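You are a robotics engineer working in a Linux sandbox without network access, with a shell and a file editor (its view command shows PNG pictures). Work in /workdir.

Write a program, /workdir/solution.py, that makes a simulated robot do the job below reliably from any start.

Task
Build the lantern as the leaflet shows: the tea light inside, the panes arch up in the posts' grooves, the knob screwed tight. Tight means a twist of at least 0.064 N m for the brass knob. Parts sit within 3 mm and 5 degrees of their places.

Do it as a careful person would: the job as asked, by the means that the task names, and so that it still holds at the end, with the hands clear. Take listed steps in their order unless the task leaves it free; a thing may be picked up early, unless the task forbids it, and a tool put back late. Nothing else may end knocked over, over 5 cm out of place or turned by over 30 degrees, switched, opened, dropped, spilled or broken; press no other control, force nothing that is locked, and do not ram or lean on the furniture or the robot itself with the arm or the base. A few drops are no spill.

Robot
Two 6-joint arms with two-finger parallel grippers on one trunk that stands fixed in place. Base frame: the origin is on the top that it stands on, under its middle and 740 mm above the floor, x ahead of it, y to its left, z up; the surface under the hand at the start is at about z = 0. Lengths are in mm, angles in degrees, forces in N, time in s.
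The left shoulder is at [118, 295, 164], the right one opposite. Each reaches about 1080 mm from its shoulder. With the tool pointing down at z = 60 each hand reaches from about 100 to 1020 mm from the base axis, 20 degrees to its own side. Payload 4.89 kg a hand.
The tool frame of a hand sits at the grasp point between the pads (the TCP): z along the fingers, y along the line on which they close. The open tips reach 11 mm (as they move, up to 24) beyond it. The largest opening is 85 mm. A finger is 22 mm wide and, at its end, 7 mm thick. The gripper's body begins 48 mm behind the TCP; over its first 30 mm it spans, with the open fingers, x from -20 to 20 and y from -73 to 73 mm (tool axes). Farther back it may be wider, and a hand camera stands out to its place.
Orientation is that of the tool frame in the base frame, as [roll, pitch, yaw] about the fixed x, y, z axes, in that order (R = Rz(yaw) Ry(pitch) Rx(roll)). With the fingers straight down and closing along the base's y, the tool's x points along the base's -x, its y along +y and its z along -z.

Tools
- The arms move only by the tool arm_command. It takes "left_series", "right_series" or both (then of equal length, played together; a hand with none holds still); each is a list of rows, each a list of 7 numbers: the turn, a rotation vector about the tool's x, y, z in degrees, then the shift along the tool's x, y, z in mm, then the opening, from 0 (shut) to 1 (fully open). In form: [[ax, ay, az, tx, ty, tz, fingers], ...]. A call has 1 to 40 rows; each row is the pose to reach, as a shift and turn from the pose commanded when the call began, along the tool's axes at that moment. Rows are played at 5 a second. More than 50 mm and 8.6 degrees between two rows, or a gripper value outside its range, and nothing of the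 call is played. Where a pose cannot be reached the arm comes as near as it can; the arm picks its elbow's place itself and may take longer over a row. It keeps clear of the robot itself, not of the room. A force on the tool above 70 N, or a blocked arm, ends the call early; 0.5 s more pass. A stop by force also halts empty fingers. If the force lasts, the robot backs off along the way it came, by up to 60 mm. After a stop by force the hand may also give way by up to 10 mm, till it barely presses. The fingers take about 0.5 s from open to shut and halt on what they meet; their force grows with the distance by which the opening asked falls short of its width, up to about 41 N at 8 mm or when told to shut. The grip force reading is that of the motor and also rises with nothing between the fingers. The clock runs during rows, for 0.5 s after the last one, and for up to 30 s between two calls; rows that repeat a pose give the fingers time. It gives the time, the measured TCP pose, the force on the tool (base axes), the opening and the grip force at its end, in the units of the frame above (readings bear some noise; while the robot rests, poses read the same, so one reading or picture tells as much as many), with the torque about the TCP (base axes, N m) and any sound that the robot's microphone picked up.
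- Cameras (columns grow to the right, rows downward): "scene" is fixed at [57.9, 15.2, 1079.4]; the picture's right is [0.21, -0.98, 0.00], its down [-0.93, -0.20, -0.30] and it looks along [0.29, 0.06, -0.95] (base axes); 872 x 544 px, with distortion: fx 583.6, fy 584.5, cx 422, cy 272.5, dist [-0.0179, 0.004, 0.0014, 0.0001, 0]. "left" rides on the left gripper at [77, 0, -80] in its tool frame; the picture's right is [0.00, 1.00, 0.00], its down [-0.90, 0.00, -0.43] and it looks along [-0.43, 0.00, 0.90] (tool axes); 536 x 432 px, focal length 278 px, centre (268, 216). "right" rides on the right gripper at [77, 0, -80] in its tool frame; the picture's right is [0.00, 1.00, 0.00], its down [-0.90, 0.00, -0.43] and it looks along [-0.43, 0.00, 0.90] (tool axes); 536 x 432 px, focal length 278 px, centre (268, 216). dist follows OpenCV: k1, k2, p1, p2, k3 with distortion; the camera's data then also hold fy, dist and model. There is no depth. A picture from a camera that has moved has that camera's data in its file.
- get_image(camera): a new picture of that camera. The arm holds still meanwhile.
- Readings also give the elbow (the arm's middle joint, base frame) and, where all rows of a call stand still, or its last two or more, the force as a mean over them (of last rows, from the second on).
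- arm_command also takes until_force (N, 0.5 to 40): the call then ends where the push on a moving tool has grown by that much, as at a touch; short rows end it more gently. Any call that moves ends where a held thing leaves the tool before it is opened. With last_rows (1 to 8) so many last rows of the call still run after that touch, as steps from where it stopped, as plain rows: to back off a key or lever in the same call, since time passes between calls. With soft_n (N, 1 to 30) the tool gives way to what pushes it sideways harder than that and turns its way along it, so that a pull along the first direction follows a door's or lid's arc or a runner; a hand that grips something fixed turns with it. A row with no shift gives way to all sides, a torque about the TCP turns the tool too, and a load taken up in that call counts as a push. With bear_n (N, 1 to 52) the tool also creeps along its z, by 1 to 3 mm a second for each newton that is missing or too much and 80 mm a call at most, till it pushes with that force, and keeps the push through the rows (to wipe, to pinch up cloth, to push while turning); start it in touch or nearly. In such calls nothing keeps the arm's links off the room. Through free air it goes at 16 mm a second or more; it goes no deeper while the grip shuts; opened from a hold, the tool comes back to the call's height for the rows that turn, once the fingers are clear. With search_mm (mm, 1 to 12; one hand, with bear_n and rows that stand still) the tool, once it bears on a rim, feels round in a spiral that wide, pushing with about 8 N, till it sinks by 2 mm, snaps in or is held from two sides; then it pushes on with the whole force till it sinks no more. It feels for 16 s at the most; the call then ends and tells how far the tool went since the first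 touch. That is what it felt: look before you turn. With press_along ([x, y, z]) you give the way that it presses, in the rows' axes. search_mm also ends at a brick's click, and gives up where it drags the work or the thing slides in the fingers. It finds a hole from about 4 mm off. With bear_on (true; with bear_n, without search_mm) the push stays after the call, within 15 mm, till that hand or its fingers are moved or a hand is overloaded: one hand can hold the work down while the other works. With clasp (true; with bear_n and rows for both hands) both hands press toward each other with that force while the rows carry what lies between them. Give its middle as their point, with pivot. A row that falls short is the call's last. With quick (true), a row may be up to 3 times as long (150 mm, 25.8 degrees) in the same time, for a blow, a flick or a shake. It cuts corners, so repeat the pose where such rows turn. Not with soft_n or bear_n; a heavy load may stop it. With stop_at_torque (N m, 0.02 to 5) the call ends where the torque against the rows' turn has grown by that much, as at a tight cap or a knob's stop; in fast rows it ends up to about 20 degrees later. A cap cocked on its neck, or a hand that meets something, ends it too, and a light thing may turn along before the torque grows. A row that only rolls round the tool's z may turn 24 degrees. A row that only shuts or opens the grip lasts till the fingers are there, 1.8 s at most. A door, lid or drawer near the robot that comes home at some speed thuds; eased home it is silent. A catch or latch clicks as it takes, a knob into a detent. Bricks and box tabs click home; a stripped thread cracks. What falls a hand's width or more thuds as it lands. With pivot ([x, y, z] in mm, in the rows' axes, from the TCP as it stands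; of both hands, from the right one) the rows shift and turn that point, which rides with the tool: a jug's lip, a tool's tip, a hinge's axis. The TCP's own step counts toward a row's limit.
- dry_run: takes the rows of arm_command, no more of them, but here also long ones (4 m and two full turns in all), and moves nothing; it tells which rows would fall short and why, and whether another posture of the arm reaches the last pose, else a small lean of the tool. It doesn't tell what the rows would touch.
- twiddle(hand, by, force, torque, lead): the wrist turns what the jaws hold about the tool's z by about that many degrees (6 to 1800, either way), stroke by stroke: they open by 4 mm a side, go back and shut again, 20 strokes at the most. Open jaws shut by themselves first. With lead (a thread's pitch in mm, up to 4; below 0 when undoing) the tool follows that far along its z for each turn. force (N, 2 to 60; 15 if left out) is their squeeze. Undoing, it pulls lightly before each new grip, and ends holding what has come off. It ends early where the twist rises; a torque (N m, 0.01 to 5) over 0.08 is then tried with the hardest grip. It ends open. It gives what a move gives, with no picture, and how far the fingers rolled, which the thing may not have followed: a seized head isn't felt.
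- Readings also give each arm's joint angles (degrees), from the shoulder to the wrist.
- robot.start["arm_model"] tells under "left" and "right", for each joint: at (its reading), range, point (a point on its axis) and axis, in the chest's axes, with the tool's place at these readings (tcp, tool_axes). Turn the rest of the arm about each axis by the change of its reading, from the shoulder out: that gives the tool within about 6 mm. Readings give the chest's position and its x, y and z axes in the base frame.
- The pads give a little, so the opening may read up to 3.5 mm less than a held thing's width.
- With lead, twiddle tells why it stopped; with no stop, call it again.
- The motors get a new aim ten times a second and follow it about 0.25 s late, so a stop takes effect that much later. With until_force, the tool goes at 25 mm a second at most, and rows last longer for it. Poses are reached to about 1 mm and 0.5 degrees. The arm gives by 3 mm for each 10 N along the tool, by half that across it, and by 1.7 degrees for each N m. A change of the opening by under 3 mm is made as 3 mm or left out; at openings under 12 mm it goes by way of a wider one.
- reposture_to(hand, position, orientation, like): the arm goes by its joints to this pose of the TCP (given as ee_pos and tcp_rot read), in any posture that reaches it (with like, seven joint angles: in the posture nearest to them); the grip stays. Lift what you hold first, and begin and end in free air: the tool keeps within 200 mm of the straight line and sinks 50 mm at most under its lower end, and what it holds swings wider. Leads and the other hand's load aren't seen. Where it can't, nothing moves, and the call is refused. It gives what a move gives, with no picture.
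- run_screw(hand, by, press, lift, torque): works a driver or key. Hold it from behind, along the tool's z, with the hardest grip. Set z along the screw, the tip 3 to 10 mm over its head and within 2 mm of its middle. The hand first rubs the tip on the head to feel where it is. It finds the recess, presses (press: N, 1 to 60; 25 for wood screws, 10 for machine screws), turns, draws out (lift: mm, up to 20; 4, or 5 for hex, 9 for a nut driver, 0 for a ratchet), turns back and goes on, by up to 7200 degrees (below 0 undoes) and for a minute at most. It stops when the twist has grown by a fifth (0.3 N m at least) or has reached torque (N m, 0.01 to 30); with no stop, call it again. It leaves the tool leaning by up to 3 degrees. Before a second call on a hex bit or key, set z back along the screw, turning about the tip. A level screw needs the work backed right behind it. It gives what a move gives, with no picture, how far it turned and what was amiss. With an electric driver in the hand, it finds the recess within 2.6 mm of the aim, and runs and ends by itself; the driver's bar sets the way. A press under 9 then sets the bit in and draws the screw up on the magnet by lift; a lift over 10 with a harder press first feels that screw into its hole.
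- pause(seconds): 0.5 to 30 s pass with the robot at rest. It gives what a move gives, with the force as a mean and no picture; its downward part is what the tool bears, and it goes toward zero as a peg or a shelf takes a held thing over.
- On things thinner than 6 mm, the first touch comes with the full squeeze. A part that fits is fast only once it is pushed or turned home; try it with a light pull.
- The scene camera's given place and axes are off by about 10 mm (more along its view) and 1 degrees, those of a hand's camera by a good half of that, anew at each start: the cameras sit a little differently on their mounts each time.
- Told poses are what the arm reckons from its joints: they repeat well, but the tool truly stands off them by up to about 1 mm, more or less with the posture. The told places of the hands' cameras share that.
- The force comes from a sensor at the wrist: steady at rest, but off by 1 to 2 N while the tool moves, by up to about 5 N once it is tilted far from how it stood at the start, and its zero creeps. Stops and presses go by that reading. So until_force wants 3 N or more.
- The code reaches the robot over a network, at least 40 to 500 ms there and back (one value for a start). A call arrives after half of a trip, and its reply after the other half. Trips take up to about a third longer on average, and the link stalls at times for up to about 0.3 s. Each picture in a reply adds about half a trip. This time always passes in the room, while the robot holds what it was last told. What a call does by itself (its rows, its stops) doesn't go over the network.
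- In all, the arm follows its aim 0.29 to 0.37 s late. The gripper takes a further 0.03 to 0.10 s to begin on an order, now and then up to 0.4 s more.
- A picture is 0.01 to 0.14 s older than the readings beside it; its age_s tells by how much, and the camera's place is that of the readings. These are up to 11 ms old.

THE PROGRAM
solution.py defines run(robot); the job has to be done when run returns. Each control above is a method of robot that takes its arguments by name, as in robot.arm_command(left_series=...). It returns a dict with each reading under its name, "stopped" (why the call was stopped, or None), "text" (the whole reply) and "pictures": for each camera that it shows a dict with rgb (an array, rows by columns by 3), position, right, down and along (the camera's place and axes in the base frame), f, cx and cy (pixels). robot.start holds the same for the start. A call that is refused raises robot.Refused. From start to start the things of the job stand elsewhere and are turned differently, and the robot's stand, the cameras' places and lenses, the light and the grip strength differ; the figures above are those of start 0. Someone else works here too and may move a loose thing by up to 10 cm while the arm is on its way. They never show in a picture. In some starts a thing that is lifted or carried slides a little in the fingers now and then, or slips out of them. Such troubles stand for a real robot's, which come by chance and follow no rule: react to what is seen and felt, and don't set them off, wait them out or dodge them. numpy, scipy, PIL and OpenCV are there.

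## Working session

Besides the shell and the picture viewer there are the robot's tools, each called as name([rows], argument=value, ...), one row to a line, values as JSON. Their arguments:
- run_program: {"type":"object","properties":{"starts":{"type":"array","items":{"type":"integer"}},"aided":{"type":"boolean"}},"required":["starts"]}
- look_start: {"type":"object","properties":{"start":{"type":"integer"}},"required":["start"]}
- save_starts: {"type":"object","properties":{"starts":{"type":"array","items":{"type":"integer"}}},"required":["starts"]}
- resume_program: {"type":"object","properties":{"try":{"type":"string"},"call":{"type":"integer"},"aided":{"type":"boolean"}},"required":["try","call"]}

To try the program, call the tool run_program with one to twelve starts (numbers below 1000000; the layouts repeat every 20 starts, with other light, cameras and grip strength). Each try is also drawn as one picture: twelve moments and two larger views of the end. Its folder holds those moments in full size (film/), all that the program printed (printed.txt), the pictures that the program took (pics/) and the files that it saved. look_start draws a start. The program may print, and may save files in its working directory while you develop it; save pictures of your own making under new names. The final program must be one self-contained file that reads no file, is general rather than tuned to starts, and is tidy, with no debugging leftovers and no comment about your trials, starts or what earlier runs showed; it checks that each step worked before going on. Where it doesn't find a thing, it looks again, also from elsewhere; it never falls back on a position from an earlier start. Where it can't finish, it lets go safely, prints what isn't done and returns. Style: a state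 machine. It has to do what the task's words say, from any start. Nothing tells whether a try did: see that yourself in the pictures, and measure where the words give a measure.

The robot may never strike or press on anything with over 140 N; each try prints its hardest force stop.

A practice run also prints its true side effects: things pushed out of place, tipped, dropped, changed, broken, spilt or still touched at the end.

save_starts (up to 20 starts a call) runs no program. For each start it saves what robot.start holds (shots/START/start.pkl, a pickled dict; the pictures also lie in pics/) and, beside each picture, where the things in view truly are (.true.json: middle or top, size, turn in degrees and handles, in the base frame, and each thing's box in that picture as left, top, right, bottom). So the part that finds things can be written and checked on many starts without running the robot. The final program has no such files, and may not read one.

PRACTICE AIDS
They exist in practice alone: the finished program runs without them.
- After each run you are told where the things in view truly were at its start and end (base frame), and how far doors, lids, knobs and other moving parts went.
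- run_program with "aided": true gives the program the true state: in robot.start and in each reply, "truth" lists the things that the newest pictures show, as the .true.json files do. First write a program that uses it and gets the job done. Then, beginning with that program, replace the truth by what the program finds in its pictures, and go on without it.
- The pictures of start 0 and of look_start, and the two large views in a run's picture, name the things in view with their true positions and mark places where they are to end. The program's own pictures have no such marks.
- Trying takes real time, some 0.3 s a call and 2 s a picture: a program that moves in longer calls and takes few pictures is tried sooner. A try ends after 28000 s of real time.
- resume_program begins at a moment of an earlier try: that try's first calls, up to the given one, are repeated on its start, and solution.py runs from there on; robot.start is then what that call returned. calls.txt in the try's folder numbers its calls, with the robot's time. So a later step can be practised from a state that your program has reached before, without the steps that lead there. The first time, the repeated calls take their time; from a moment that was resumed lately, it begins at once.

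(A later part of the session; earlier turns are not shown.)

```bash
cd /workdir && cat src/c_fit.py src/d_arm.py
```

```text
# ------------------------------------------------------------------ pictures


def widen(mask, pixels):
    """A mask grown, or for pixels below 0 shrunk."""
    brush = cv2.getStructuringElement(cv2.MORPH_ELLIPSE, (2 * abs(pixels) + 1,) * 2)
    return (cv2.dilate if pixels > 0 else cv2.erode)(mask.astype(np.uint8), brush) > 0


class View:
    """One picture with its camera; covers lists what the gripper hides in it."""

    def __init__(self, picture, covers=()):
        self.rgb = np.ascontiguousarray(picture["rgb"][:, :, :3])
        self.smooth = cv2.GaussianBlur(self.rgb.astype(np.float32), (0, 0), 0.6)
        u, _, vt = np.linalg.svd(np.c_[picture["right"], picture["down"], picture["along"]])
        self.camera = pose(picture["position"], u @ vt)
        self.tool = None
        self.focal = np.array([picture["f"], picture.get("fy", picture["f"])], float)
        self.centre = np.array([picture["cx"], picture["cy"]], float) - 0.5
        self.dist = np.asarray(picture.get("dist", np.zeros(5)), float)
        self.size = np.array(self.rgb.shape[1::-1])
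        self.covers = list(covers)
        self.cache = {}

    def pixels(self, local):
        """Pixels of points given in the camera's frame."""
        xy = local[..., :2] / np.maximum(local[..., 2:], 1e-3)
        if self.dist.any():
            k1, k2, p1, p2, k3 = self.dist[:5]
            x, y = xy[..., 0], xy[..., 1]
            r2 = np.minimum(x * x + y * y, 3.0)
            k = 1 + r2 * (k1 + r2 * (k2 + r2 * k3))
            xy = np.stack([x * k + 2 * p1 * x * y + p2 * (r2 + 2 * x * x),
                           y * k + p1 * (r2 + 2 * y * y) + 2 * p2 * x * y], -1)
        return xy * self.focal + self.centre

    def project(self, points):
        return self.pixels(apply(inv(self.camera), points))

    def inside(self, uv, margin=0):
        return ((uv >= margin) & (uv <= self.size - 1 - margin)).all(-1)

    def rays(self, uv):
        matrix = np.array([[self.focal[0], 0, self.centre[0]], [0, self.focal[1], self.centre[1]], [0, 0, 1]])
        xy = cv2.undistortPoints(np.asarray(uv, float).reshape(-1, 1, 2), matrix, self.dist)[:, 0]
        return np.c_[xy, np.ones(len(xy))] @ self.camera[:3, :3].T

    def on_level(self, uv, z):
        """Where the pixels' sight lines meet the level z."""
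        rays, eye = self.rays(uv), self.camera[:3, 3]
        return eye + rays * ((z - eye[2]) / np.minimum(rays[:, 2:], -1e-3))

    def lookup(self, image, uv, outside):
        """The nearest values of a map of this picture."""
        at = np.rint(uv).astype(int).clip(0, self.size - 1)
        values = image[at[..., 1], at[..., 0]]
        values[~self.inside(uv)] = outside
        return values

    def outline(self, things, grow=0):
        """The pixels that things, a list of (solids, pose), take up."""
        mask = np.zeros(self.rgb.shape[:2], np.uint8)
        for solids, T in things:
            for solid in solids:
                local = apply(inv(self.camera) @ T, solid.corners)
                if local[:, 2].max() > 15:
                    local[:, 2] = local[:, 2].clip(15)
                    uv = np.rint(self.pixels(local).clip(-4000, 4000) * 8).astype(np.int32)
                    cv2.fillConvexPoly(mask, cv2.convexHull(uv), 1, shift=3)
        return widen(mask, grow)

    def sample(self, uv):
        """Colours between the pixels."""
        image = self.smooth
        uv = np.asarray(uv, np.float32)
        flat = uv.reshape(-1, 2)
        grid = np.zeros((len(flat) // 1024 + 1, 1024, 2), np.float32)
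        grid.reshape(-1, 2)[:len(flat)] = flat
        out = cv2.remap(image, grid, None, cv2.INTER_CUBIC, borderMode=cv2.BORDER_REPLICATE)
        return out.reshape((-1,) + image.shape[2:])[:len(flat)].reshape(uv.shape[:-1] + image.shape[2:])


class Loose:
    """A pose to be fitted. It may stray from its first guess by about sigma
    (mm along, degrees about the axes of frame); a sigma of 0 holds it."""

    def __init__(self, guess, sigma, frame=None, shape=None):
        self.guess, self.shape = guess, shape
        self.frame = guess if frame is None else frame
        self.sigma = np.maximum(np.asarray(sigma, float), 1e-4)
        self.x = np.zeros(6)
        self.seen = self.matched = 0
        self.spread = self.sigma

    @property
    def pose(self):
        return self.frame @ twist(self.x) @ inv(self.frame) @ self.guess

    @property
    def support(self):
        """The share of its visible edges that the pictures bear out."""
        return self.matched / max(self.seen, 1)

    def motion(self, points):
        """How points that ride with the pose move with each unknown."""
        axes = self.frame[:3, :3]
        arm = points - apply(self.frame, self.x[:3])
        turning = np.cross(axes.T[None], arm[:, None]) * np.pi / 180
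        return np.concatenate([np.broadcast_to(axes.T, turning.shape), turning], 1)


def visible_edges(view, camera, body, others):
    """Edge points of a body (in its frame) that show clearly, with pixels and normals."""
    T = body.pose
    eye = camera[:3, 3]
    points, along, number = body.shape.edges(apply(inv(T), eye))
    to_camera = inv(camera) @ T
    local = apply(to_camera, points)
    uv = view.pixels(local)
    step = view.pixels(apply(to_camera, points + 0.5 * along)) - uv
    length = np.linalg.norm(step, axis=1)
    keep = view.inside(uv, 4) & (local[:, 2] > 30) & (length * local[:, 2] > 0.08 * view.focal[0])
    world = apply(T, points)
    for things, grow in (([(body.shape.solids, T)], -0.15), (view.covers, 1.0), (others, 0.3)):
        keep[keep] = ~hidden(things, eye, world[keep], grow)
    step = step[keep] / length[keep, None]
    points, uv, number = points[keep], uv[keep], number[keep]
    normal = np.c_[-step[:, 1], step[:, 0]]
    clear = np.ones(len(uv), bool)
    if len(uv) > 1 and not body.shape.outlined:
        i, j = cKDTree(uv).query_pairs(6.0, output_type="ndarray").T
        apart = np.abs(((uv[i] - uv[j]) * normal[i]).sum(1))
        twin = ((number[i] != number[j]) & (np.abs((normal[i] * normal[j]).sum(1)) > 0.97)
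                & (apart > 0.7) & (apart < 2.4))
        clear[j[twin]] = False
        if not body.shape.cones:
            clear[i[twin]] = False
    return points[clear], uv[clear], normal[clear]


def edge_offsets(view, uv, normal, reach):
    """Along each normal, the offset and strength of the likeliest edge within reach."""
    s = np.arange(-reach - 1.5, reach + 1.6, 0.5)
    along = np.c_[normal[:, 1], -normal[:, 0]]
    line = uv[:, None] + s[None, :, None] * normal[:, None]
    colour = sum(view.sample(line + k * along[:, None]) for k in (-1.0, 0.0, 1.0)) / 3
    change = colour[:, 2:] - colour[:, :-2]
    slope = np.linalg.norm(change, axis=2) / np.sqrt(3)
    noise = 0.9 + 0.012 * colour[:, 2:-2].mean(2)
    mid, before, after = slope[:, 1:-1], slope[:, :-2], slope[:, 2:]
    peak = (mid >= before) & (mid > after) & (mid > noise)
    place = s[2:-2] + 0.25 * (before - after) / np.minimum(before - 2 * mid + after, -1e-6)
    merit = np.where(peak, (mid - 0.5 * noise).clip(0) ** 0.7 * np.exp(-0.5 * (s[2:-2] / (0.6 * reach)) ** 2), 0)
    best = (np.arange(len(uv)), merit.argmax(1))
    return np.where(peak[best], place[best], 0), np.where(peak[best], mid[best] / noise[best], 0)


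def fit(views, bodies, others=(), reaches=(8, 5, 3, 2), cameras=None):
    """Move the bodies till their edges lie on those in the views.

    cameras gives for each view the loose corrections (in its own frame) of its camera."""
    cameras = cameras or [[] for _ in views]
    unknowns = list(dict.fromkeys(list(bodies) + [c for cs in cameras for c in cs]))
    column = {u: slice(6 * i, 6 * i + 6) for i, u in enumerate(unknowns)}
    prior = np.concatenate([u.sigma for u in unknowns]) ** -2.0

    def camera_of(k):
        T = views[k].camera
        for correction in cameras[k]:
            T = T @ correction.pose
        return T

    for reach in reaches:
        found = []
        for k, view in enumerate(views):
            for body in bodies:
                rest = list(others) + [(b.shape.solids, b.pose) for b in bodies if b is not body]
                points, uv, normal = visible_edges(view, camera_of(k), body, rest)
                if len(points):
                    offset, strength = edge_offsets(view, uv, normal, reach)
                    found.append((k, body, points, uv + offset[:, None] * normal, normal, strength))
        for scale in np.maximum(reach * np.array([0.5, 0.35, 0.2, 0.15]), 0.35):
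            matrix = np.diag(prior)
            vector = -prior * np.concatenate([u.x for u in unknowns])
            for body in bodies:
                body.seen = body.matched = 0
            for k, body, points, target, normal, strength in found:
                camera, world = camera_of(k), apply(body.pose, points)
                local = apply(inv(camera), world)
                miss = ((target - views[k].pixels(local)) * normal).sum(1)
                pull = normal * views[k].focal / local[:, 2:]
                pull = np.c_[pull, -(pull * local[:, :2]).sum(1) / local[:, 2]]
                rows = np.zeros((len(points), len(prior)))
                rows[:, column[body]] = np.einsum("nij,nj->ni", body.motion(world), pull @ camera[:3, :3].T)
                for correction in cameras[k]:
                    rows[:, column[correction]] = -np.einsum("nij,nj->ni", correction.motion(local), pull)
                weight = (strength / 6).clip(0, 1) ** 2 / (1 + (miss / scale) ** 2) ** 2 / 0.5 ** 2
                matrix = matrix + rows.T @ (rows * weight[:, None])
                vector = vector + rows.T @ (weight * miss)
                body.seen += len(points)
                body.matched += int(((strength > 1.5) & (np.abs(miss) < 0.8)).sum())
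            change = np.linalg.solve(matrix, vector)
            for u in unknowns:
                u.x = u.x + change[column[u]]
    spread = np.sqrt(np.diag(np.linalg.inv(matrix)))
    for u in unknowns:
        u.spread = spread[column[u]]


def edge_strength(view, uv, normal):
    """How clearly the picture has edges across these normals at these pixels, 0 to 1."""
    if "tensor" not in view.cache:
        soft = cv2.GaussianBlur(view.smooth, (0, 0), 0.8)
        level = 6 + 0.1 * soft.mean(2, keepdims=True)
        gx, gy = (cv2.Sobel(soft, cv2.CV_32F, *order, scale=0.25) / level for order in ((1, 0), (0, 1)))
        view.cache["tensor"] = np.dstack([(gx * gx).mean(2), 2 * (gx * gy).mean(2), (gy * gy).mean(2)])
    tensor = view.lookup(view.cache["tensor"], uv, 0.0)
    power = tensor[..., 0] * normal[:, 0] ** 2 + tensor[..., 1] * normal.prod(1) + tensor[..., 2] * normal[:, 1] ** 2
    return np.tanh(np.sqrt(power.clip(0)) * 1.5)


def grid(*spans):
    """All twists with each of the six values within +-span in the given step."""
    return np.array(list(itertools.product(*[np.arange(-s, s + 1e-6, d) if s else [0] for s, d in spans])))


def moved_points(frame, twists, points):
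    """World points after each of many twists about the axes of frame."""
    turned = np.einsum("kij,nj->kni", Rotation.from_rotvec(twists[:, 3:], degrees=True).as_matrix(),
                       apply(inv(frame), points))
    return apply(frame, turned + twists[:, None, :3])


def scan(views, body, twists, others=()):
    """Set a body to that twist of many which puts its edges on the strongest ones in the views."""
    merit = np.zeros(len(twists))
    for view in views:
        points, _, normal = visible_edges(view, view.camera, body, others)
        every = slice(None, None, len(points) // 150 + 1)
        world = apply(body.guess, points[every])
        for k in range(0, len(twists) if len(world) else 0, 2000):
            uv = view.project(moved_points(body.frame, twists[k:k + 2000], world))
            merit[k:k + 2000] += edge_strength(view, uv, normal[every]).sum(1)
    body.x = twists[np.argmax(merit - 1e-3 * np.abs(twists).sum(1))].astype(float)

# ------------------------------------------------------------------ the robot

DOWN = np.diag([-1.0, 1.0, -1.0])
OPEN = 85.0


class Trouble(Exception):
    """A step did not work out."""


def tip_reach(width):
    """How far the finger tips stand beyond the TCP at an opening."""
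    return 24.5 - 57 + np.sqrt(57 ** 2 - (min(width, OPEN) / 2 - 5.2) ** 2)


def finger_solids(width):
    half, tip = max(width, 0) / 2, tip_reach(width)
    solids = []
    for s in (1, -1):
        solids += [box(-11, 11, s * half, s * (half + 8), tip - 38, tip),
                   box(-8, 8, s * (half + 7), s * (half + 15), tip - 45, tip - 4),
                   box(-14, 14, s * half, s * (half + 20), tip - 58, tip - 36),
                   box(-19, 19, s * half, s * min(half + 46, 74), -80, tip - 50)]
    return solids + [box(-19, 19, -half - 1, half + 1, -80, -42)]


HAND_SOLIDS = [drum(40, -150, 40, -64), box(60, 98, -18, 18, -112, -72), box(30, 70, -10, 10, -135, -90)]
WRIST, LINK_RADIUS = -242 * Z, 62.0


@functools.cache
def hand_points(width):
    """Points on the surface of a gripper that is so far open."""
    return np.vstack([surface_points(s, 4.0 if s.corners[:, 2].max() > 0 else 10.0)
                      for s in finger_solids(width) + HAND_SOLIDS])


def cross_matrix(v):
    return np.array([[0, -v[2], v[1]], [v[2], 0, -v[0]], [-v[1], v[0], 0]])


class Chain:
    """An arm's kinematics, from the model that the robot gives of itself."""

    def __init__(self, model, chest):
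        self.used = [i for i, axis in enumerate(model["axis"]) if np.any(axis)]
        self.zero = np.array(model["at"])[self.used]
        self.limits = np.array(model["range"])[self.used]
        self.points = apply(chest, np.array(model["point"])[self.used])
        self.axes = np.array([chest[:3, :3] @ unit(model["axis"][i]) for i in self.used])
        self.crosses = [(cross_matrix(a), cross_matrix(a) @ cross_matrix(a)) for a in self.axes]
        u, _, vt = np.linalg.svd(np.array(model["tool_axes"]).T)
        self.tool = chest @ pose(model["tcp"], u @ vt)

    def forward(self, q):
        """The tool's pose, and each joint's point and axis."""
        R, t = np.eye(3), np.zeros(3)
        points, axes = np.zeros((2, len(q), 3))
        for i, a in enumerate(np.radians(q - self.zero)):
            points[i], axes[i] = R @ self.points[i] + t, R @ self.axes[i]
            R = R @ (np.eye(3) + np.sin(a) * self.crosses[i][0] + (1 - np.cos(a)) * self.crosses[i][1])
            t = points[i] - R @ self.points[i]
        return pose(t, R) @ self.tool, points, axes

    def solve(self, T, q):
        """Joint angles for a pose, reached from q without a change of posture, or None."""
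        for _ in range(25):
            now, points, axes = self.forward(q)
            off = T[:3, 3] - now[:3, 3]
            E = T[:3, :3] @ now[:3, :3].T
            turned = 0.5 * np.array([E[2, 1] - E[1, 2], E[0, 2] - E[2, 0], E[1, 0] - E[0, 1]])
            if np.abs(off).max() < 0.5 and np.abs(turned).max() < 0.002:
                return q
            J = np.c_[np.cross(axes, now[:3, 3] - points), 200 * axes].T
            step = np.degrees(np.linalg.solve(J.T @ J + 25 * np.eye(len(q)), J.T @ np.r_[off, 200 * turned]))
            q = q + step / max(1, np.abs(step).max() / 15)
        return None

    def allows(self, q, margin=3.0):
        return bool(((q > self.limits[:, 0] + margin) & (q < self.limits[:, 1] - margin)).all())

    def track(self, A, q, B):
        """Joint angles at B after a straight move from A, and the roll about the tool's z on the way."""
        roll = roll_between(A, B)
        for T in between(A, B, roll, 120, 25):
            q = self.solve(T, q)
            if q is None:
                return None, roll
        _, _, axes = self.forward(q)
        extra = wrap(q[-1]) - q[-1]
        q = np.r_[q[:-1], q[-1] + extra]
        roll += extra * np.sign(axes[-1] @ B[:3, 2])
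        return (q if self.allows(q) else None), roll


def roll_between(A, B):
    R = (swing(A[:3, 2], B[:3, 2]) @ A[:3, :3]).T @ B[:3, :3]
    return np.degrees(np.arctan2(R[1, 0], R[0, 0]))


def between(A, B, roll, step, angle):
    """Poses on the straight way from A to B, with the given roll about the tool's z."""
    tilt = rotvec(swing(A[:3, 2], B[:3, 2]))
    way = B[:3, 3] - A[:3, 3]
    n = int(np.ceil(max(np.linalg.norm(way) / step, np.hypot(np.linalg.norm(tilt), roll) / angle, 1e-6)))
    return [pose(A[:3, 3] + t * way, twist(np.r_[0, 0, 0, t * tilt])[:3, :3] @ A[:3, :3] @ turn(Z, t * roll))
            for t in np.arange(1, n + 1) / n]


class Hand:
    """One arm with its gripper and camera."""

    def __init__(self, rig, side):
        self.rig, self.side = rig, side
        start = rig.read
        self.chain = Chain(start["arm_model"][side], pose(start["chest position"], np.array(start["chest axes"]).T))
        self.base = self.chain.points[0]
        self.outward = np.sign(self.base[1])
        self.bias = np.eye(4)
        self.mount = inv(self.tool) @ View(start["pictures"][side]).camera
        self.aim, self.opening = self.tool, OPEN
        self.home = pose((340, self.outward * 287, 420), turn(Y, 15) @ DOWN)
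        self.home_joints = self.chain.track(self.tool, self.joints, self.home)[0]

    def reading(self, name):
        return np.array(self.rig.read[f"{self.side}_{name}"], float)

    @property
    def tool(self):
        axes = Rotation.from_euler("xyz", self.reading("tcp_rot"), degrees=True).as_matrix()
        return self.bias @ pose(self.reading("ee_pos"), axes)

    @property
    def joints(self):
        return self.reading("joint angles")[self.chain.used]

    @property
    def width(self):
        return float(self.reading("grip_width"))

    @property
    def force(self):
        return self.reading("wrist_force")

    def posture(self, T):
        """Joint angles for a pose, or None where the arm cannot take it."""
        if np.linalg.norm((apply(T, WRIST) - self.base)[:2]) < 238:
            return None
        return self.chain.track(self.home, self.home_joints, T)[0]

    def links(self, q):
        """Points along the middle of the forearm and the wrist."""
        T, joints, _ = self.chain.forward(q)
        line = np.vstack([joints[2:5], apply(T, 1.1 * WRIST), apply(T, 0.85 * WRIST)])
        return np.vstack([np.linspace(a, b, 6) for a, b in zip(line, line[1:])])

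    def rows(self, poses):
        rows, last = [], np.zeros(3)
        for T in poses:
            S = inv(self.aim) @ T
            turned = rotvec(S)
            last = min(turned, turned - 360 * unit(turned), key=lambda v: np.linalg.norm(v - last))
            rows.append([float(v) for v in (*last, *S[:3, 3], self.opening / OPEN)])
        return {f"{self.side}_series": rows}

    def play(self, poses, **options):
        """Go through the poses; tells whether the touch that the options ask for ended the move."""
        while poses:
            n = 1
            while n < min(len(poses), 40) and gap(self.aim, poses[n])[1] < 160:
                n += 1
            stopped = self.rig.call("arm_command", **self.rows(poses[:n]), **options)["stopped"]
            if stopped and "as was asked" in stopped:
                way = unit(poses[n - 1][:3, 3] - self.aim[:3, 3])
                row = min(poses[:n], key=lambda T: sum(gap(T, self.tool)))
                self.aim = pose(way * ((self.tool - row)[:3, 3] @ way)) @ row
                return True
            self.aim, poses = poses[n - 1], poses[n:]
            if stopped or gap(self.aim, self.tool)[0] > 8:
                self.aim = self.tool
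                raise Trouble(stopped or f"the {self.side} arm fell short")
            self.aim = self.aim @ twist(0.1 * untwist(inv(self.aim) @ self.tool))
        return False

    def route(self, goals, step=40.0, angle=8.0):
        """Poses along straight moves through the goals, with the wrist kept in its range."""
        poses, T, q = [], self.aim, self.joints
        for goal in goals:
            q, roll = self.chain.track(T, q, goal)
            if q is None:
                return None
            poses += between(T, goal, roll, step, angle)
            T = goal
        return poses

    def obstacle_on(self, goals):
        """What the robot itself has against this route, or None."""
        poses = self.route(goals, 150.0, 45.0)
        if poses is None:
            return "out of reach"
        reply = self.rig.call("dry_run", **self.rows(poses[-40:]))
        return reply["text"] if "short" in reply["text"] else None

    def move(self, *goals, step=40.0, **options):
        poses = self.route(goals, step)
        if poses is None:
            raise Trouble(f"the {self.side} arm cannot reach {np.round(goals[-1][:3, 3])}")
        return self.play(poses, **options)

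    def set_fingers(self, opening, rows=3):
        self.opening = float(np.clip(opening, 0, OPEN))
        self.play([self.aim] * rows)

    def look(self):
        picture = self.rig.call("get_image", camera=self.side)["pictures"][self.side]
        view = View(picture, self.rig.covers(self))
        view.tool, view.camera = self.tool, self.tool @ self.mount
        return view


class Rig:
    """The robot, with its newest readings."""

    def __init__(self, robot):
        self.robot = robot
        self.read = dict(robot.start)
        self.hands = [Hand(self, "left"), Hand(self, "right")]

    def call(self, name, **arguments):
        reply = getattr(self.robot, name)(**arguments)
        self.read.update(reply)
        return reply

    def scene(self):
        return View(self.call("get_image", camera="scene")["pictures"]["scene"], self.covers())

    def covers(self, looking=None):
        return [(finger_solids(hand.width) + HAND_SOLIDS[:1 if hand is looking else None], hand.tool) for hand in self.hands]

    def other(self, hand):
        return self.hands[hand is self.hands[0]]
```

```bash
cd /workdir && cat src/e_find.py src/f_world.py
```

```text
# ------------------------------------------------------------------ finding things by their colours


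def ramp(values, zero, one):
    return ((values - zero) / (one - zero)).clip(0, 1)


def colours(view):
    """Maps, 0 to 1, of the kit's colours; the grey of the work top is the measure."""
    if "colours" in view.cache:
        return view.cache["colours"]
    rows, columns = np.mgrid[4:view.size[1]:8, 4:view.size[0]:8].reshape(2, -1)
    ground = view.on_level(np.c_[columns, rows], 0)
    free = ~view.outline(view.covers, 4)[rows, columns]
    near = free & (ground[:, 0] > 80) & (ground[:, 0] < 540) & (np.abs(ground[:, 1]) < 500)
    samples = view.smooth[rows, columns][near if near.sum() > 200 else free]
    plain = np.ptp(samples, axis=1) < 0.25 * samples.mean(1)
    samples = samples[plain] if plain.sum() > 100 else samples
    level = samples.mean(1)
    middling = (level >= np.percentile(level, 25)) & (level <= np.percentile(level, 75))
    rgb = (view.smooth + 5) / (np.median(samples[middling], 0) + 5)
    warm, yellow, bright = np.log(rgb[..., 0] / rgb[..., 1]), np.log(rgb[..., 1] / rgb[..., 2]), rgb.mean(2)
    glare = ramp(view.smooth[..., 0], 235, 250) * ramp(yellow, 0.17, 0.27)
    grey = ramp(np.abs(warm - 0.03), 0.2, 0.13) * ramp(yellow, 0.32, 0.22)
    view.cache["colours"] = maps = {
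        "brass": np.maximum(ramp(yellow, 0.5, 0.7) * ramp(warm, -0.05, 0.05) * ramp(warm, 0.7, 0.55), glare),
        "wood": ramp(yellow, 0.13, 0.25) * ramp(warm, 0.05, 0.13) * ramp(warm, 0.6, 0.45),
        "green": ramp(warm, -0.12, -0.22) * ramp(yellow, 0.08, 0.18),
        "red": ramp(warm, 0.35, 0.6) * ramp(yellow, 0.45, 0.3),
        "dark": ramp(bright, 0.85, 0.7) * grey,
        "pale": grey * (1 - glare) * np.maximum(ramp(bright, 1.35, 1.6) * ramp(yellow, -0.03, 0.01),
                                                ramp(yellow, 0.055, 0.1) * ramp(bright, 0.6, 0.8))}
    return maps


def find_foot(views):
    """The foot's rough pose, from the board's rim, its racks and the dark foot, and how well they match."""
    cell, half = 4.0, 95
    xs, ys = np.arange(-200, 900, cell), np.arange(-800, 800, cell)
    spots = np.stack([*np.meshgrid(xs, ys, indexing="ij"), np.full((len(xs), len(ys)), 15.0)], -1)
    plans, seen = np.zeros((2,) + spots.shape[:2], np.float32), np.zeros(spots.shape[:2], np.float32)
    for view in views:
        uv = view.project(spots)
        clear = view.lookup(~view.outline(view.covers, 6), uv, False)
        seen += clear
        for plan, colour in zip(plans, ("wood", "dark")):
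            plan += clear * view.lookup(cv2.blur(colours(view)[colour], (3, 3)), uv, 0)
    plans /= np.maximum(seen, 1)
    local = np.stack([*np.mgrid[-half:half + 1, -half:half + 1] * cell, np.full((2 * half + 1,) * 2, -19.0)], -1)
    depth = [s.distance(local.reshape(-1, 3) * (1, 1, 0) + s.middle * Z).reshape(local.shape[:2])
             for s in [BOARD, FOOT.solids[0]] + RACKS]
    wood = ((depth[0] <= 0) & (depth[0] > -4.2)) + 0.5 * (np.min(depth[2:], 0) < 0)
    patterns = [cv2.GaussianBlur(p.astype(np.float32), (0, 0), 1.2) for p in (wood, depth[1] < 0)]
    best = (-1.0, None)
    for yaw in np.arange(-180, 180, 2.0):
        turning = cv2.getRotationMatrix2D((half, half), yaw, 1)
        wood_match, dark_match = (cv2.matchTemplate(plan, cv2.warpAffine(p, turning, p.shape), method)
                                  for plan, p, method in zip(plans, patterns, (cv2.TM_CCORR_NORMED, cv2.TM_CCORR)))
        match = wood_match * (0.5 + 0.5 * dark_match / patterns[1].sum())
        i, j = np.unravel_index(match.argmax(), match.shape)
        if match[i, j] > best[0]:
            best = (match[i, j], upright((xs[i + half], ys[j + half], FOOT_TOP), yaw))
    return best[1], best[0]


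def find_leaflet(views, foot):
    """The pose of the leaflet's stand, in the middle of its front edge."""
    slope = unit((193, 0, 265))
    inside = [s * slope + y * Y for s in (8, 30, 60) for y in np.linspace(-203, 203, 12)]
    outside = [s * slope + y * Y for s in range(10, 100, 10) for y in (-222, 222)]
    outside += [(-10, y, 0) for y in np.linspace(-200, 200, 12)]
    guess = foot @ shift(LEAFLET_AHEAD, 0, -FOOT_TOP)
    twists = grid((25, 5), (300, 6), (0, 0), (0, 0), (0, 0), (4, 2))
    merit = np.zeros(len(twists))
    for view in views:
        pale = np.where(view.outline(view.covers, 6), 0, colours(view)["pale"] - 0.5)
        for points, sign in ((inside, 1), (outside, -1)):
            merit += sign * view.lookup(pale, view.project(moved_points(guess, twists, apply(guess, points))), 0).sum(1)
    return guess @ twist(twists[merit.argmax()])


def sightings(view, part, known, foot):
    """Places on the work top where a patch of the part's colour and of about its size shows."""
    mask = (colours(view)[part.colour] > 0.5) & ~view.outline(view.covers + known, 2)
    thin = 1 if part is PANE else 2
    labels, count = ndimage.label(widen(widen(widen(mask, 1), -thin - 1), thin))
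    found = []
    for k, region in enumerate(ndimage.find_objects(labels)):
        patch = ndimage.binary_fill_holes(labels[region] == k + 1)
        uv = np.array(ndimage.center_of_mass(patch))[::-1] + (region[1].start, region[0].start)
        place = view.on_level(uv, BOARD_TOP + min(part.middle[2], part.radius))[0]
        x, y, _ = apply(inv(foot), place)
        if place[0] < 60 or x > 230 or abs(y) > 560:
            continue
        expected = view.outline([([part.envelope], pose(place - part.middle))]).sum()
        ratio = patch.sum() / max(expected, 1)
        if 0.25 < ratio < 4:
            found.append((abs(np.log(ratio)), place))
    return [place for _, place in sorted(found, key=lambda f: f[0])]


def ground_under(points, foot):
    """Height of the table, the board, the racks or the foot under each point."""
    local = apply(inv(foot), points)
    height = np.zeros(local.shape[:-1])
    for solid in [BOARD] + RACKS + FOOT.solids:
        height[((local > solid.low) & (local < solid.high))[..., :2].all(-1)] = FOOT_TOP + solid.high[2]
    return height


def resting(part, ways, place, foot):
    """The pose of a part that has its middle over place and is turned in that of the ways which lets it sink lowest."""
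    points = np.einsum("kij,nj->kni", ways, part.points - part.middle) + place
    rise = (ground_under(points, foot) - points[..., 2]).max(1)
    axes = ways[rise.argmin()]
    return pose(place + rise.min() * Z - axes @ part.middle, axes)


def settled(part, T, foot):
    """The pose that a part near T comes to: flat on what is under it, or tipped over an edge."""
    axis = T[:3, 2]
    axes = swing(axis, Z if lean(T) < 55 else axis * (1, 1, 0)) @ T[:3, :3]
    most = np.degrees(np.arctan2(BOARD_TOP, 0.8 * part.radius)) + 8
    tips = [np.eye(3)] + [turn(foot[:3, :3] @ turn(Z, 90 * k) @ X, a) for k in range(4) for a in np.linspace(0, most, 30)[1:]]
    return resting(part, np.array(tips) @ axes, apply(T, part.middle), foot)


def attitudes(part):
    """Ways in which a part may lie: upright, leaning over an edge, or toppled."""
    yaws = np.arange(0, 360 / part.turns, 6.0) if part.turns else [0.0]
    slant = min(22.0, 700 / part.radius)
    leans = [np.eye(3)] + [turn(turn(Z, a) @ X, slant) for a in range(0, 360, 90)]
    ways = [[L @ turn(Z, yaw) for yaw in yaws] for L in leans]
    if part.topples:
        ways += [[turn(Z, yaw + a) @ turn(Y, 90) for yaw in np.arange(0, 90, 7.5)] for a in range(0, 360, 90)]
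    return ways


def likeness(views, part, T, known):
    """How well a part's outline at T matches a patch of its colour, 0 to 1; the worst view counts."""
    scores = []
    for view in views:
        maps = colours(view)
        free = ~view.outline(view.covers + known, 2)
        own = view.outline([(part.hull, T)])
        inside, round_it = widen(own, -1) & free, widen(own, 5) & ~widen(own, 2) & free
        if inside.sum() > max(12, 0.25 * widen(own, -1).sum()) and round_it.any():
            score = min(1.0, maps[part.colour][inside].mean() / 0.85) - maps[part.colour][round_it].mean()
            for colour, point in part.marks:
                uv = view.project(apply(T, [point]))
                if view.lookup(free, uv, False)[0] and not hidden([(part.hull, T)], view.camera[:3, 3], apply(T, [point]), 0):
                    score -= 0.15 * (1 - view.lookup(maps[colour], uv, 0)[0])
            scores.append(score)
    return min(scores, default=0.0)


def sureness(views, part, body, known):
    return 0.6 * likeness(views, part, body.pose, known) + 0.4 * body.support


def refit(views, part, T, known, sigma, reaches):
    """A part fitted from T on, by level shifts, a rise, and turns about its middle."""
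    body = Loose(T, sigma, pose(apply(T, part.middle)), part.shape)
    fit(views, [body], known, reaches)
    return body


def refine(views, part, T, known, foot):
    """The pose of a loose part that is about at T, and how sure that is, 0 to 1."""
    turning = 5 if part.turns or lean(T) > 55 else 0
    free = refit(views, part, T, known, (4, 4, 4, 8, 8, turning), (6, 4, 3, 2))
    free = body = refit(views, part, free.pose, known, (4, 4, 4, 8, 8, turning), (3, 2))
    for reaches in ((6, 4, 3), (3, 2)):
        body = refit(views, part, settled(part, body.pose, foot), known, (4, 4, 0.4, 0.2, 0.2, turning), reaches)
    return max([(body.pose, sureness(views, part, body, known)), (free.pose, sureness(views, part, free, known) - 0.12)],
               key=lambda found: found[1])


def recognise(views, part, place, known, foot, reach=15):
    """The part's pose near place and how sure that is, 0 to 1."""
    shifts = grid((reach, 3), (reach, 3), (0, 0))
    probes = part.points[::len(part.points) // 80 + 1]
    maps = [np.where(view.outline(view.covers + known, 1), 0.5, cv2.blur(colours(view)[part.colour], (3, 3)))
            for view in views]
    trials = []
    for ways in attitudes(part):
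        poses = [resting(part, axes[None], place, foot) for axes in ways]
        points = np.array([apply(T, probes) for T in poses])[:, None] + shifts[None, :, None]
        merit = sum(view.lookup(m, view.project(points), 0.5).mean(-1) for view, m in zip(views, maps))
        i, j = np.unravel_index((merit - 1e-4 * np.abs(shifts).sum(1)).argmax(), merit.shape)
        trials.append((merit[i, j], pose(shifts[j]) @ poses[i]))
    enough = max(merit for merit, _ in trials) - 0.12 * len(views)
    return max((refine(views, part, T, known, foot) for merit, T in trials if merit > enough), key=lambda found: found[1])


def in_rack(views, part, T, known):
    """The fitted body of a post or a pane that stands in its rack about at T."""
    body = Loose(T, (2, 2, 0.4, 1.5 if part is PANE else 0.4, 0.4, 1), shape=part.shape)
    scan(views, body, grid((2, 1), (1, 1), (0, 0), (2.4, 0.6) if part is PANE else (0, 0), (0, 0), (0, 0)), known)
    fit(views, [body], known, reaches=(3, 2, 2))
    return body


def grooves_forward(views, T):
    """A post's pose, turned so that the dark notches in its top lie on its x and y, and how plain that is."""
    notch = np.array([(x, y, 120) for x in (5, 6, 7) for y in (-0.5, 0, 0.5)])
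    solid = np.array([(x, y, 120) for x in (5, 6) for y in (-4.5, 4.5)])
    dark = np.zeros(4)
    for view, k in itertools.product(views, range(4)):
        inside, beside = (view.sample(view.project(apply(T @ spin(Z, 90 * k), p))).mean() for p in (notch, solid))
        dark[k] += (1 - inside / beside) / len(views)
    pairs = dark + np.roll(dark, -1)
    return T @ spin(Z, 90 * pairs.argmax()), np.diff(np.sort(pairs))[-1]

# ------------------------------------------------------------------ the work place

MAST = box(-200, 75, -75, 75, 0, 1200)
BOUNDS = [box(350, 450, -900, 900, -29, 1200), box(-600, 450, 775, 875, -29, 1200)]
CARRY_HEIGHT = 85.0


class Thing:
    """One part of the kit, where it was last seen, and its stand in a rack as long as it may be there."""

    def __init__(self, part, T=None):
        self.part, self.pose = part, T
        self.stand = T


class World:
    """What is known to stand where."""

    def __init__(self, foot, leaflet):
        self.foot, self.leaflet = foot, leaflet
        self.things = [Thing(part) for part in (FRAME, ROOF, HOLDER, LIGHT, KNOB)]
        for part, stands, yaw in ((POST, POST_STANDS, 0), (PANE, PANE_STANDS, 90)):
            self.things += [Thing(part, foot @ upright((x, y, BOARD_TOP - FOOT_TOP), yaw)) for x, y in stands]

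    def move_foot(self, foot):
        for thing in self.things:
            if thing.stand is not None:
                thing.pose = thing.stand = foot @ inv(self.foot) @ thing.stand
        self.foot = foot

    def known(self, *without):
        """The solids that stand on the work top, with their poses."""
        return ([(FOOT.solids + RACKS, self.foot), ([LEAFLET], self.leaflet)]
                + [(t.part.shape.solids, t.pose) for t in self.things if t.pose is not None and t not in without])

    def room(self, points, *without, enough=30.0):
        """How far points keep from everything, up to enough."""
        least = min(enough, points[:, 2].min())
        for solids, T in self.known(*without) + [([BOARD] + BOUNDS, self.foot), ([MAST], np.eye(4))]:
            local = apply(inv(T), points)
            for solid in solids:
                near = ((local > solid.low - least) & (local < solid.high + least)).all(1)
                if near.any():
                    least = min(least, solid.distance(local[near]).min())
                if least <= 0:
                    return 0.0
        return least

    def free_spots(self, thing, radius):
        """Level places with nothing within radius."""
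        disc = np.vstack([circle(r, 0, 24) for r in np.linspace(2, radius, 6)])
        for x, y in itertools.product(range(-210, 111, 20), range(-300, 301, 20)):
            place = apply(self.foot, (x, y, 0)) * (1, 1, 0)
            ground = ground_under(place + disc, self.foot)
            if np.ptp(ground[:96]) == 0 and ground.max() <= BOARD_TOP:
                if self.room(place + disc + (ground.max() + 3) * Z, thing, enough=3) > 2.9:
                    yield place + ground[0] * Z


def not_along(direction):
    """Rates lines of sight by how nearly they run along a level direction."""
    return lambda sight, T: 70 * (unit(sight[:2]) @ unit(direction[:2])) ** 2


class Pilot:
    """Finds poses and ways on which a hand and its load keep clear of the world."""

    def __init__(self, world):
        self.world = world

    def room_at(self, hand, T, width, *without):
        """The room round a gripper at T; 0 where the arm cannot be there."""
        room = self.world.room(apply(T, hand_points(round(width))), *without)
        if room > 0:
            q = hand.posture(T)
            if q is None or self.world.room(hand.links(q), *without, enough=LINK_RADIUS) < LINK_RADIUS:
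                return 0.0
        return room

    def is_clear(self, hand, goals, load):
        """Whether the way through the goals has room; near its ends it need have no more than they have."""
        poses = hand.route(goals, 25.0, 12.0)
        if poses is None:
            return False
        points = np.vstack([hand_points(round(max(hand.width, hand.opening))), load])
        ends = [(T, self.world.room(apply(T, points)), apply(T, points)[:, 2].min()) for T in (hand.aim, goals[-1])]
        for T in poses:
            spread = apply(T, points)
            away = [np.linalg.norm((T - end)[:2, 3]) + gap(T, end)[1] for end, _, _ in ends]
            room = min(25, *[0.7 * at_end + 0.4 * d for (_, at_end, _), d in zip(ends, away)])
            height = min(CARRY_HEIGHT, *[low - 3 + d for (_, _, low), d in zip(ends, away)])
            if spread[:, 2].min() < height or self.world.room(spread) < room:
                return False
        return True

    def way(self, hand, goal, onward=(), load=()):
        """Goals that lead a hand to a pose from which it can go onward, or None."""
        start, load = hand.aim, np.reshape(load, (-1, 3))
        top = max(start[2, 3], goal[2, 3])
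        hub = pose(apply(self.world.foot, (0, 100 * hand.outward, 0)), goal[:3, :3])
        ways = [[goal]] + [[raised(T, height - T[2, 3]) for T in (start, *via, goal)] + [goal]
                           for via in ([], [hub]) for height in np.arange(top, max(top, 400) + 1, 35)]
        for goals in itertools.islice((goals for goals in ways if self.is_clear(hand, goals, load)), 0, 9, 2):
            if not hand.obstacle_on(goals + list(onward)):
                return goals
        return None

    def go(self, hand, goal, onward=(), load=()):
        """Take a hand to a pose, if there is a way."""
        goals = self.way(hand, goal, onward, load)
        if goals is not None:
            hand.move(*goals)
        return goals is not None

    def park(self, hand):
        """Take a hand out of the other's way."""
        spot = hand.home.copy()
        spot[1, 3] = hand.outward * max(abs(spot[1, 3]), hand.outward * self.world.foot[1, 3] + 330)
        if gap(hand.tool, spot)[0] > 10 and not self.go(hand, spot):
            raise Trouble(f"the {hand.side} arm finds no way aside")

    def look_at(self, hand, points, without=(), dislike=lambda sight, T: 0, distance=190.0):
        """A picture of points from a free place, if there is one; dislike rates a line of sight and its tool pose."""
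        target, options = points.mean(0), []
        for yaw, tilt, far, aside in itertools.product(range(0, 360, 30), (0, 15, -15, 30, -30), (1, 1.3, 1.7),
                                                       ((0, 0), (0, -0.3), (0.4, 0), (-0.4, 0))):
            axes = turn(Z, yaw) @ turn(Y, tilt) @ DOWN
            sight = axes @ hand.mount[:3, :3] @ unit((*aside, 1))
            eye = target - far * distance * sight
            T = pose(eye - axes @ hand.mount[:3, 3], axes)
            cost = (0.6 * abs(tilt) + 60 * (far - 1) + 30 * np.linalg.norm(aside) + 0.08 * gap(T, hand.tool)[1]
                    + 300 * max(0, -sight[2] - 0.95) + dislike(sight, T))
            options.append((cost, T, eye))
        known = self.world.known(*without)
        usable = (T for _, T, eye in sorted(options, key=lambda option: option[0])
                  if hidden(known, eye, points, 0).mean() < 0.25 and self.room_at(hand, T, hand.opening) > 24)
        for T in itertools.islice(usable, 0, 60, 5):
            if self.go(hand, T):
                return hand.look()
        return None
```

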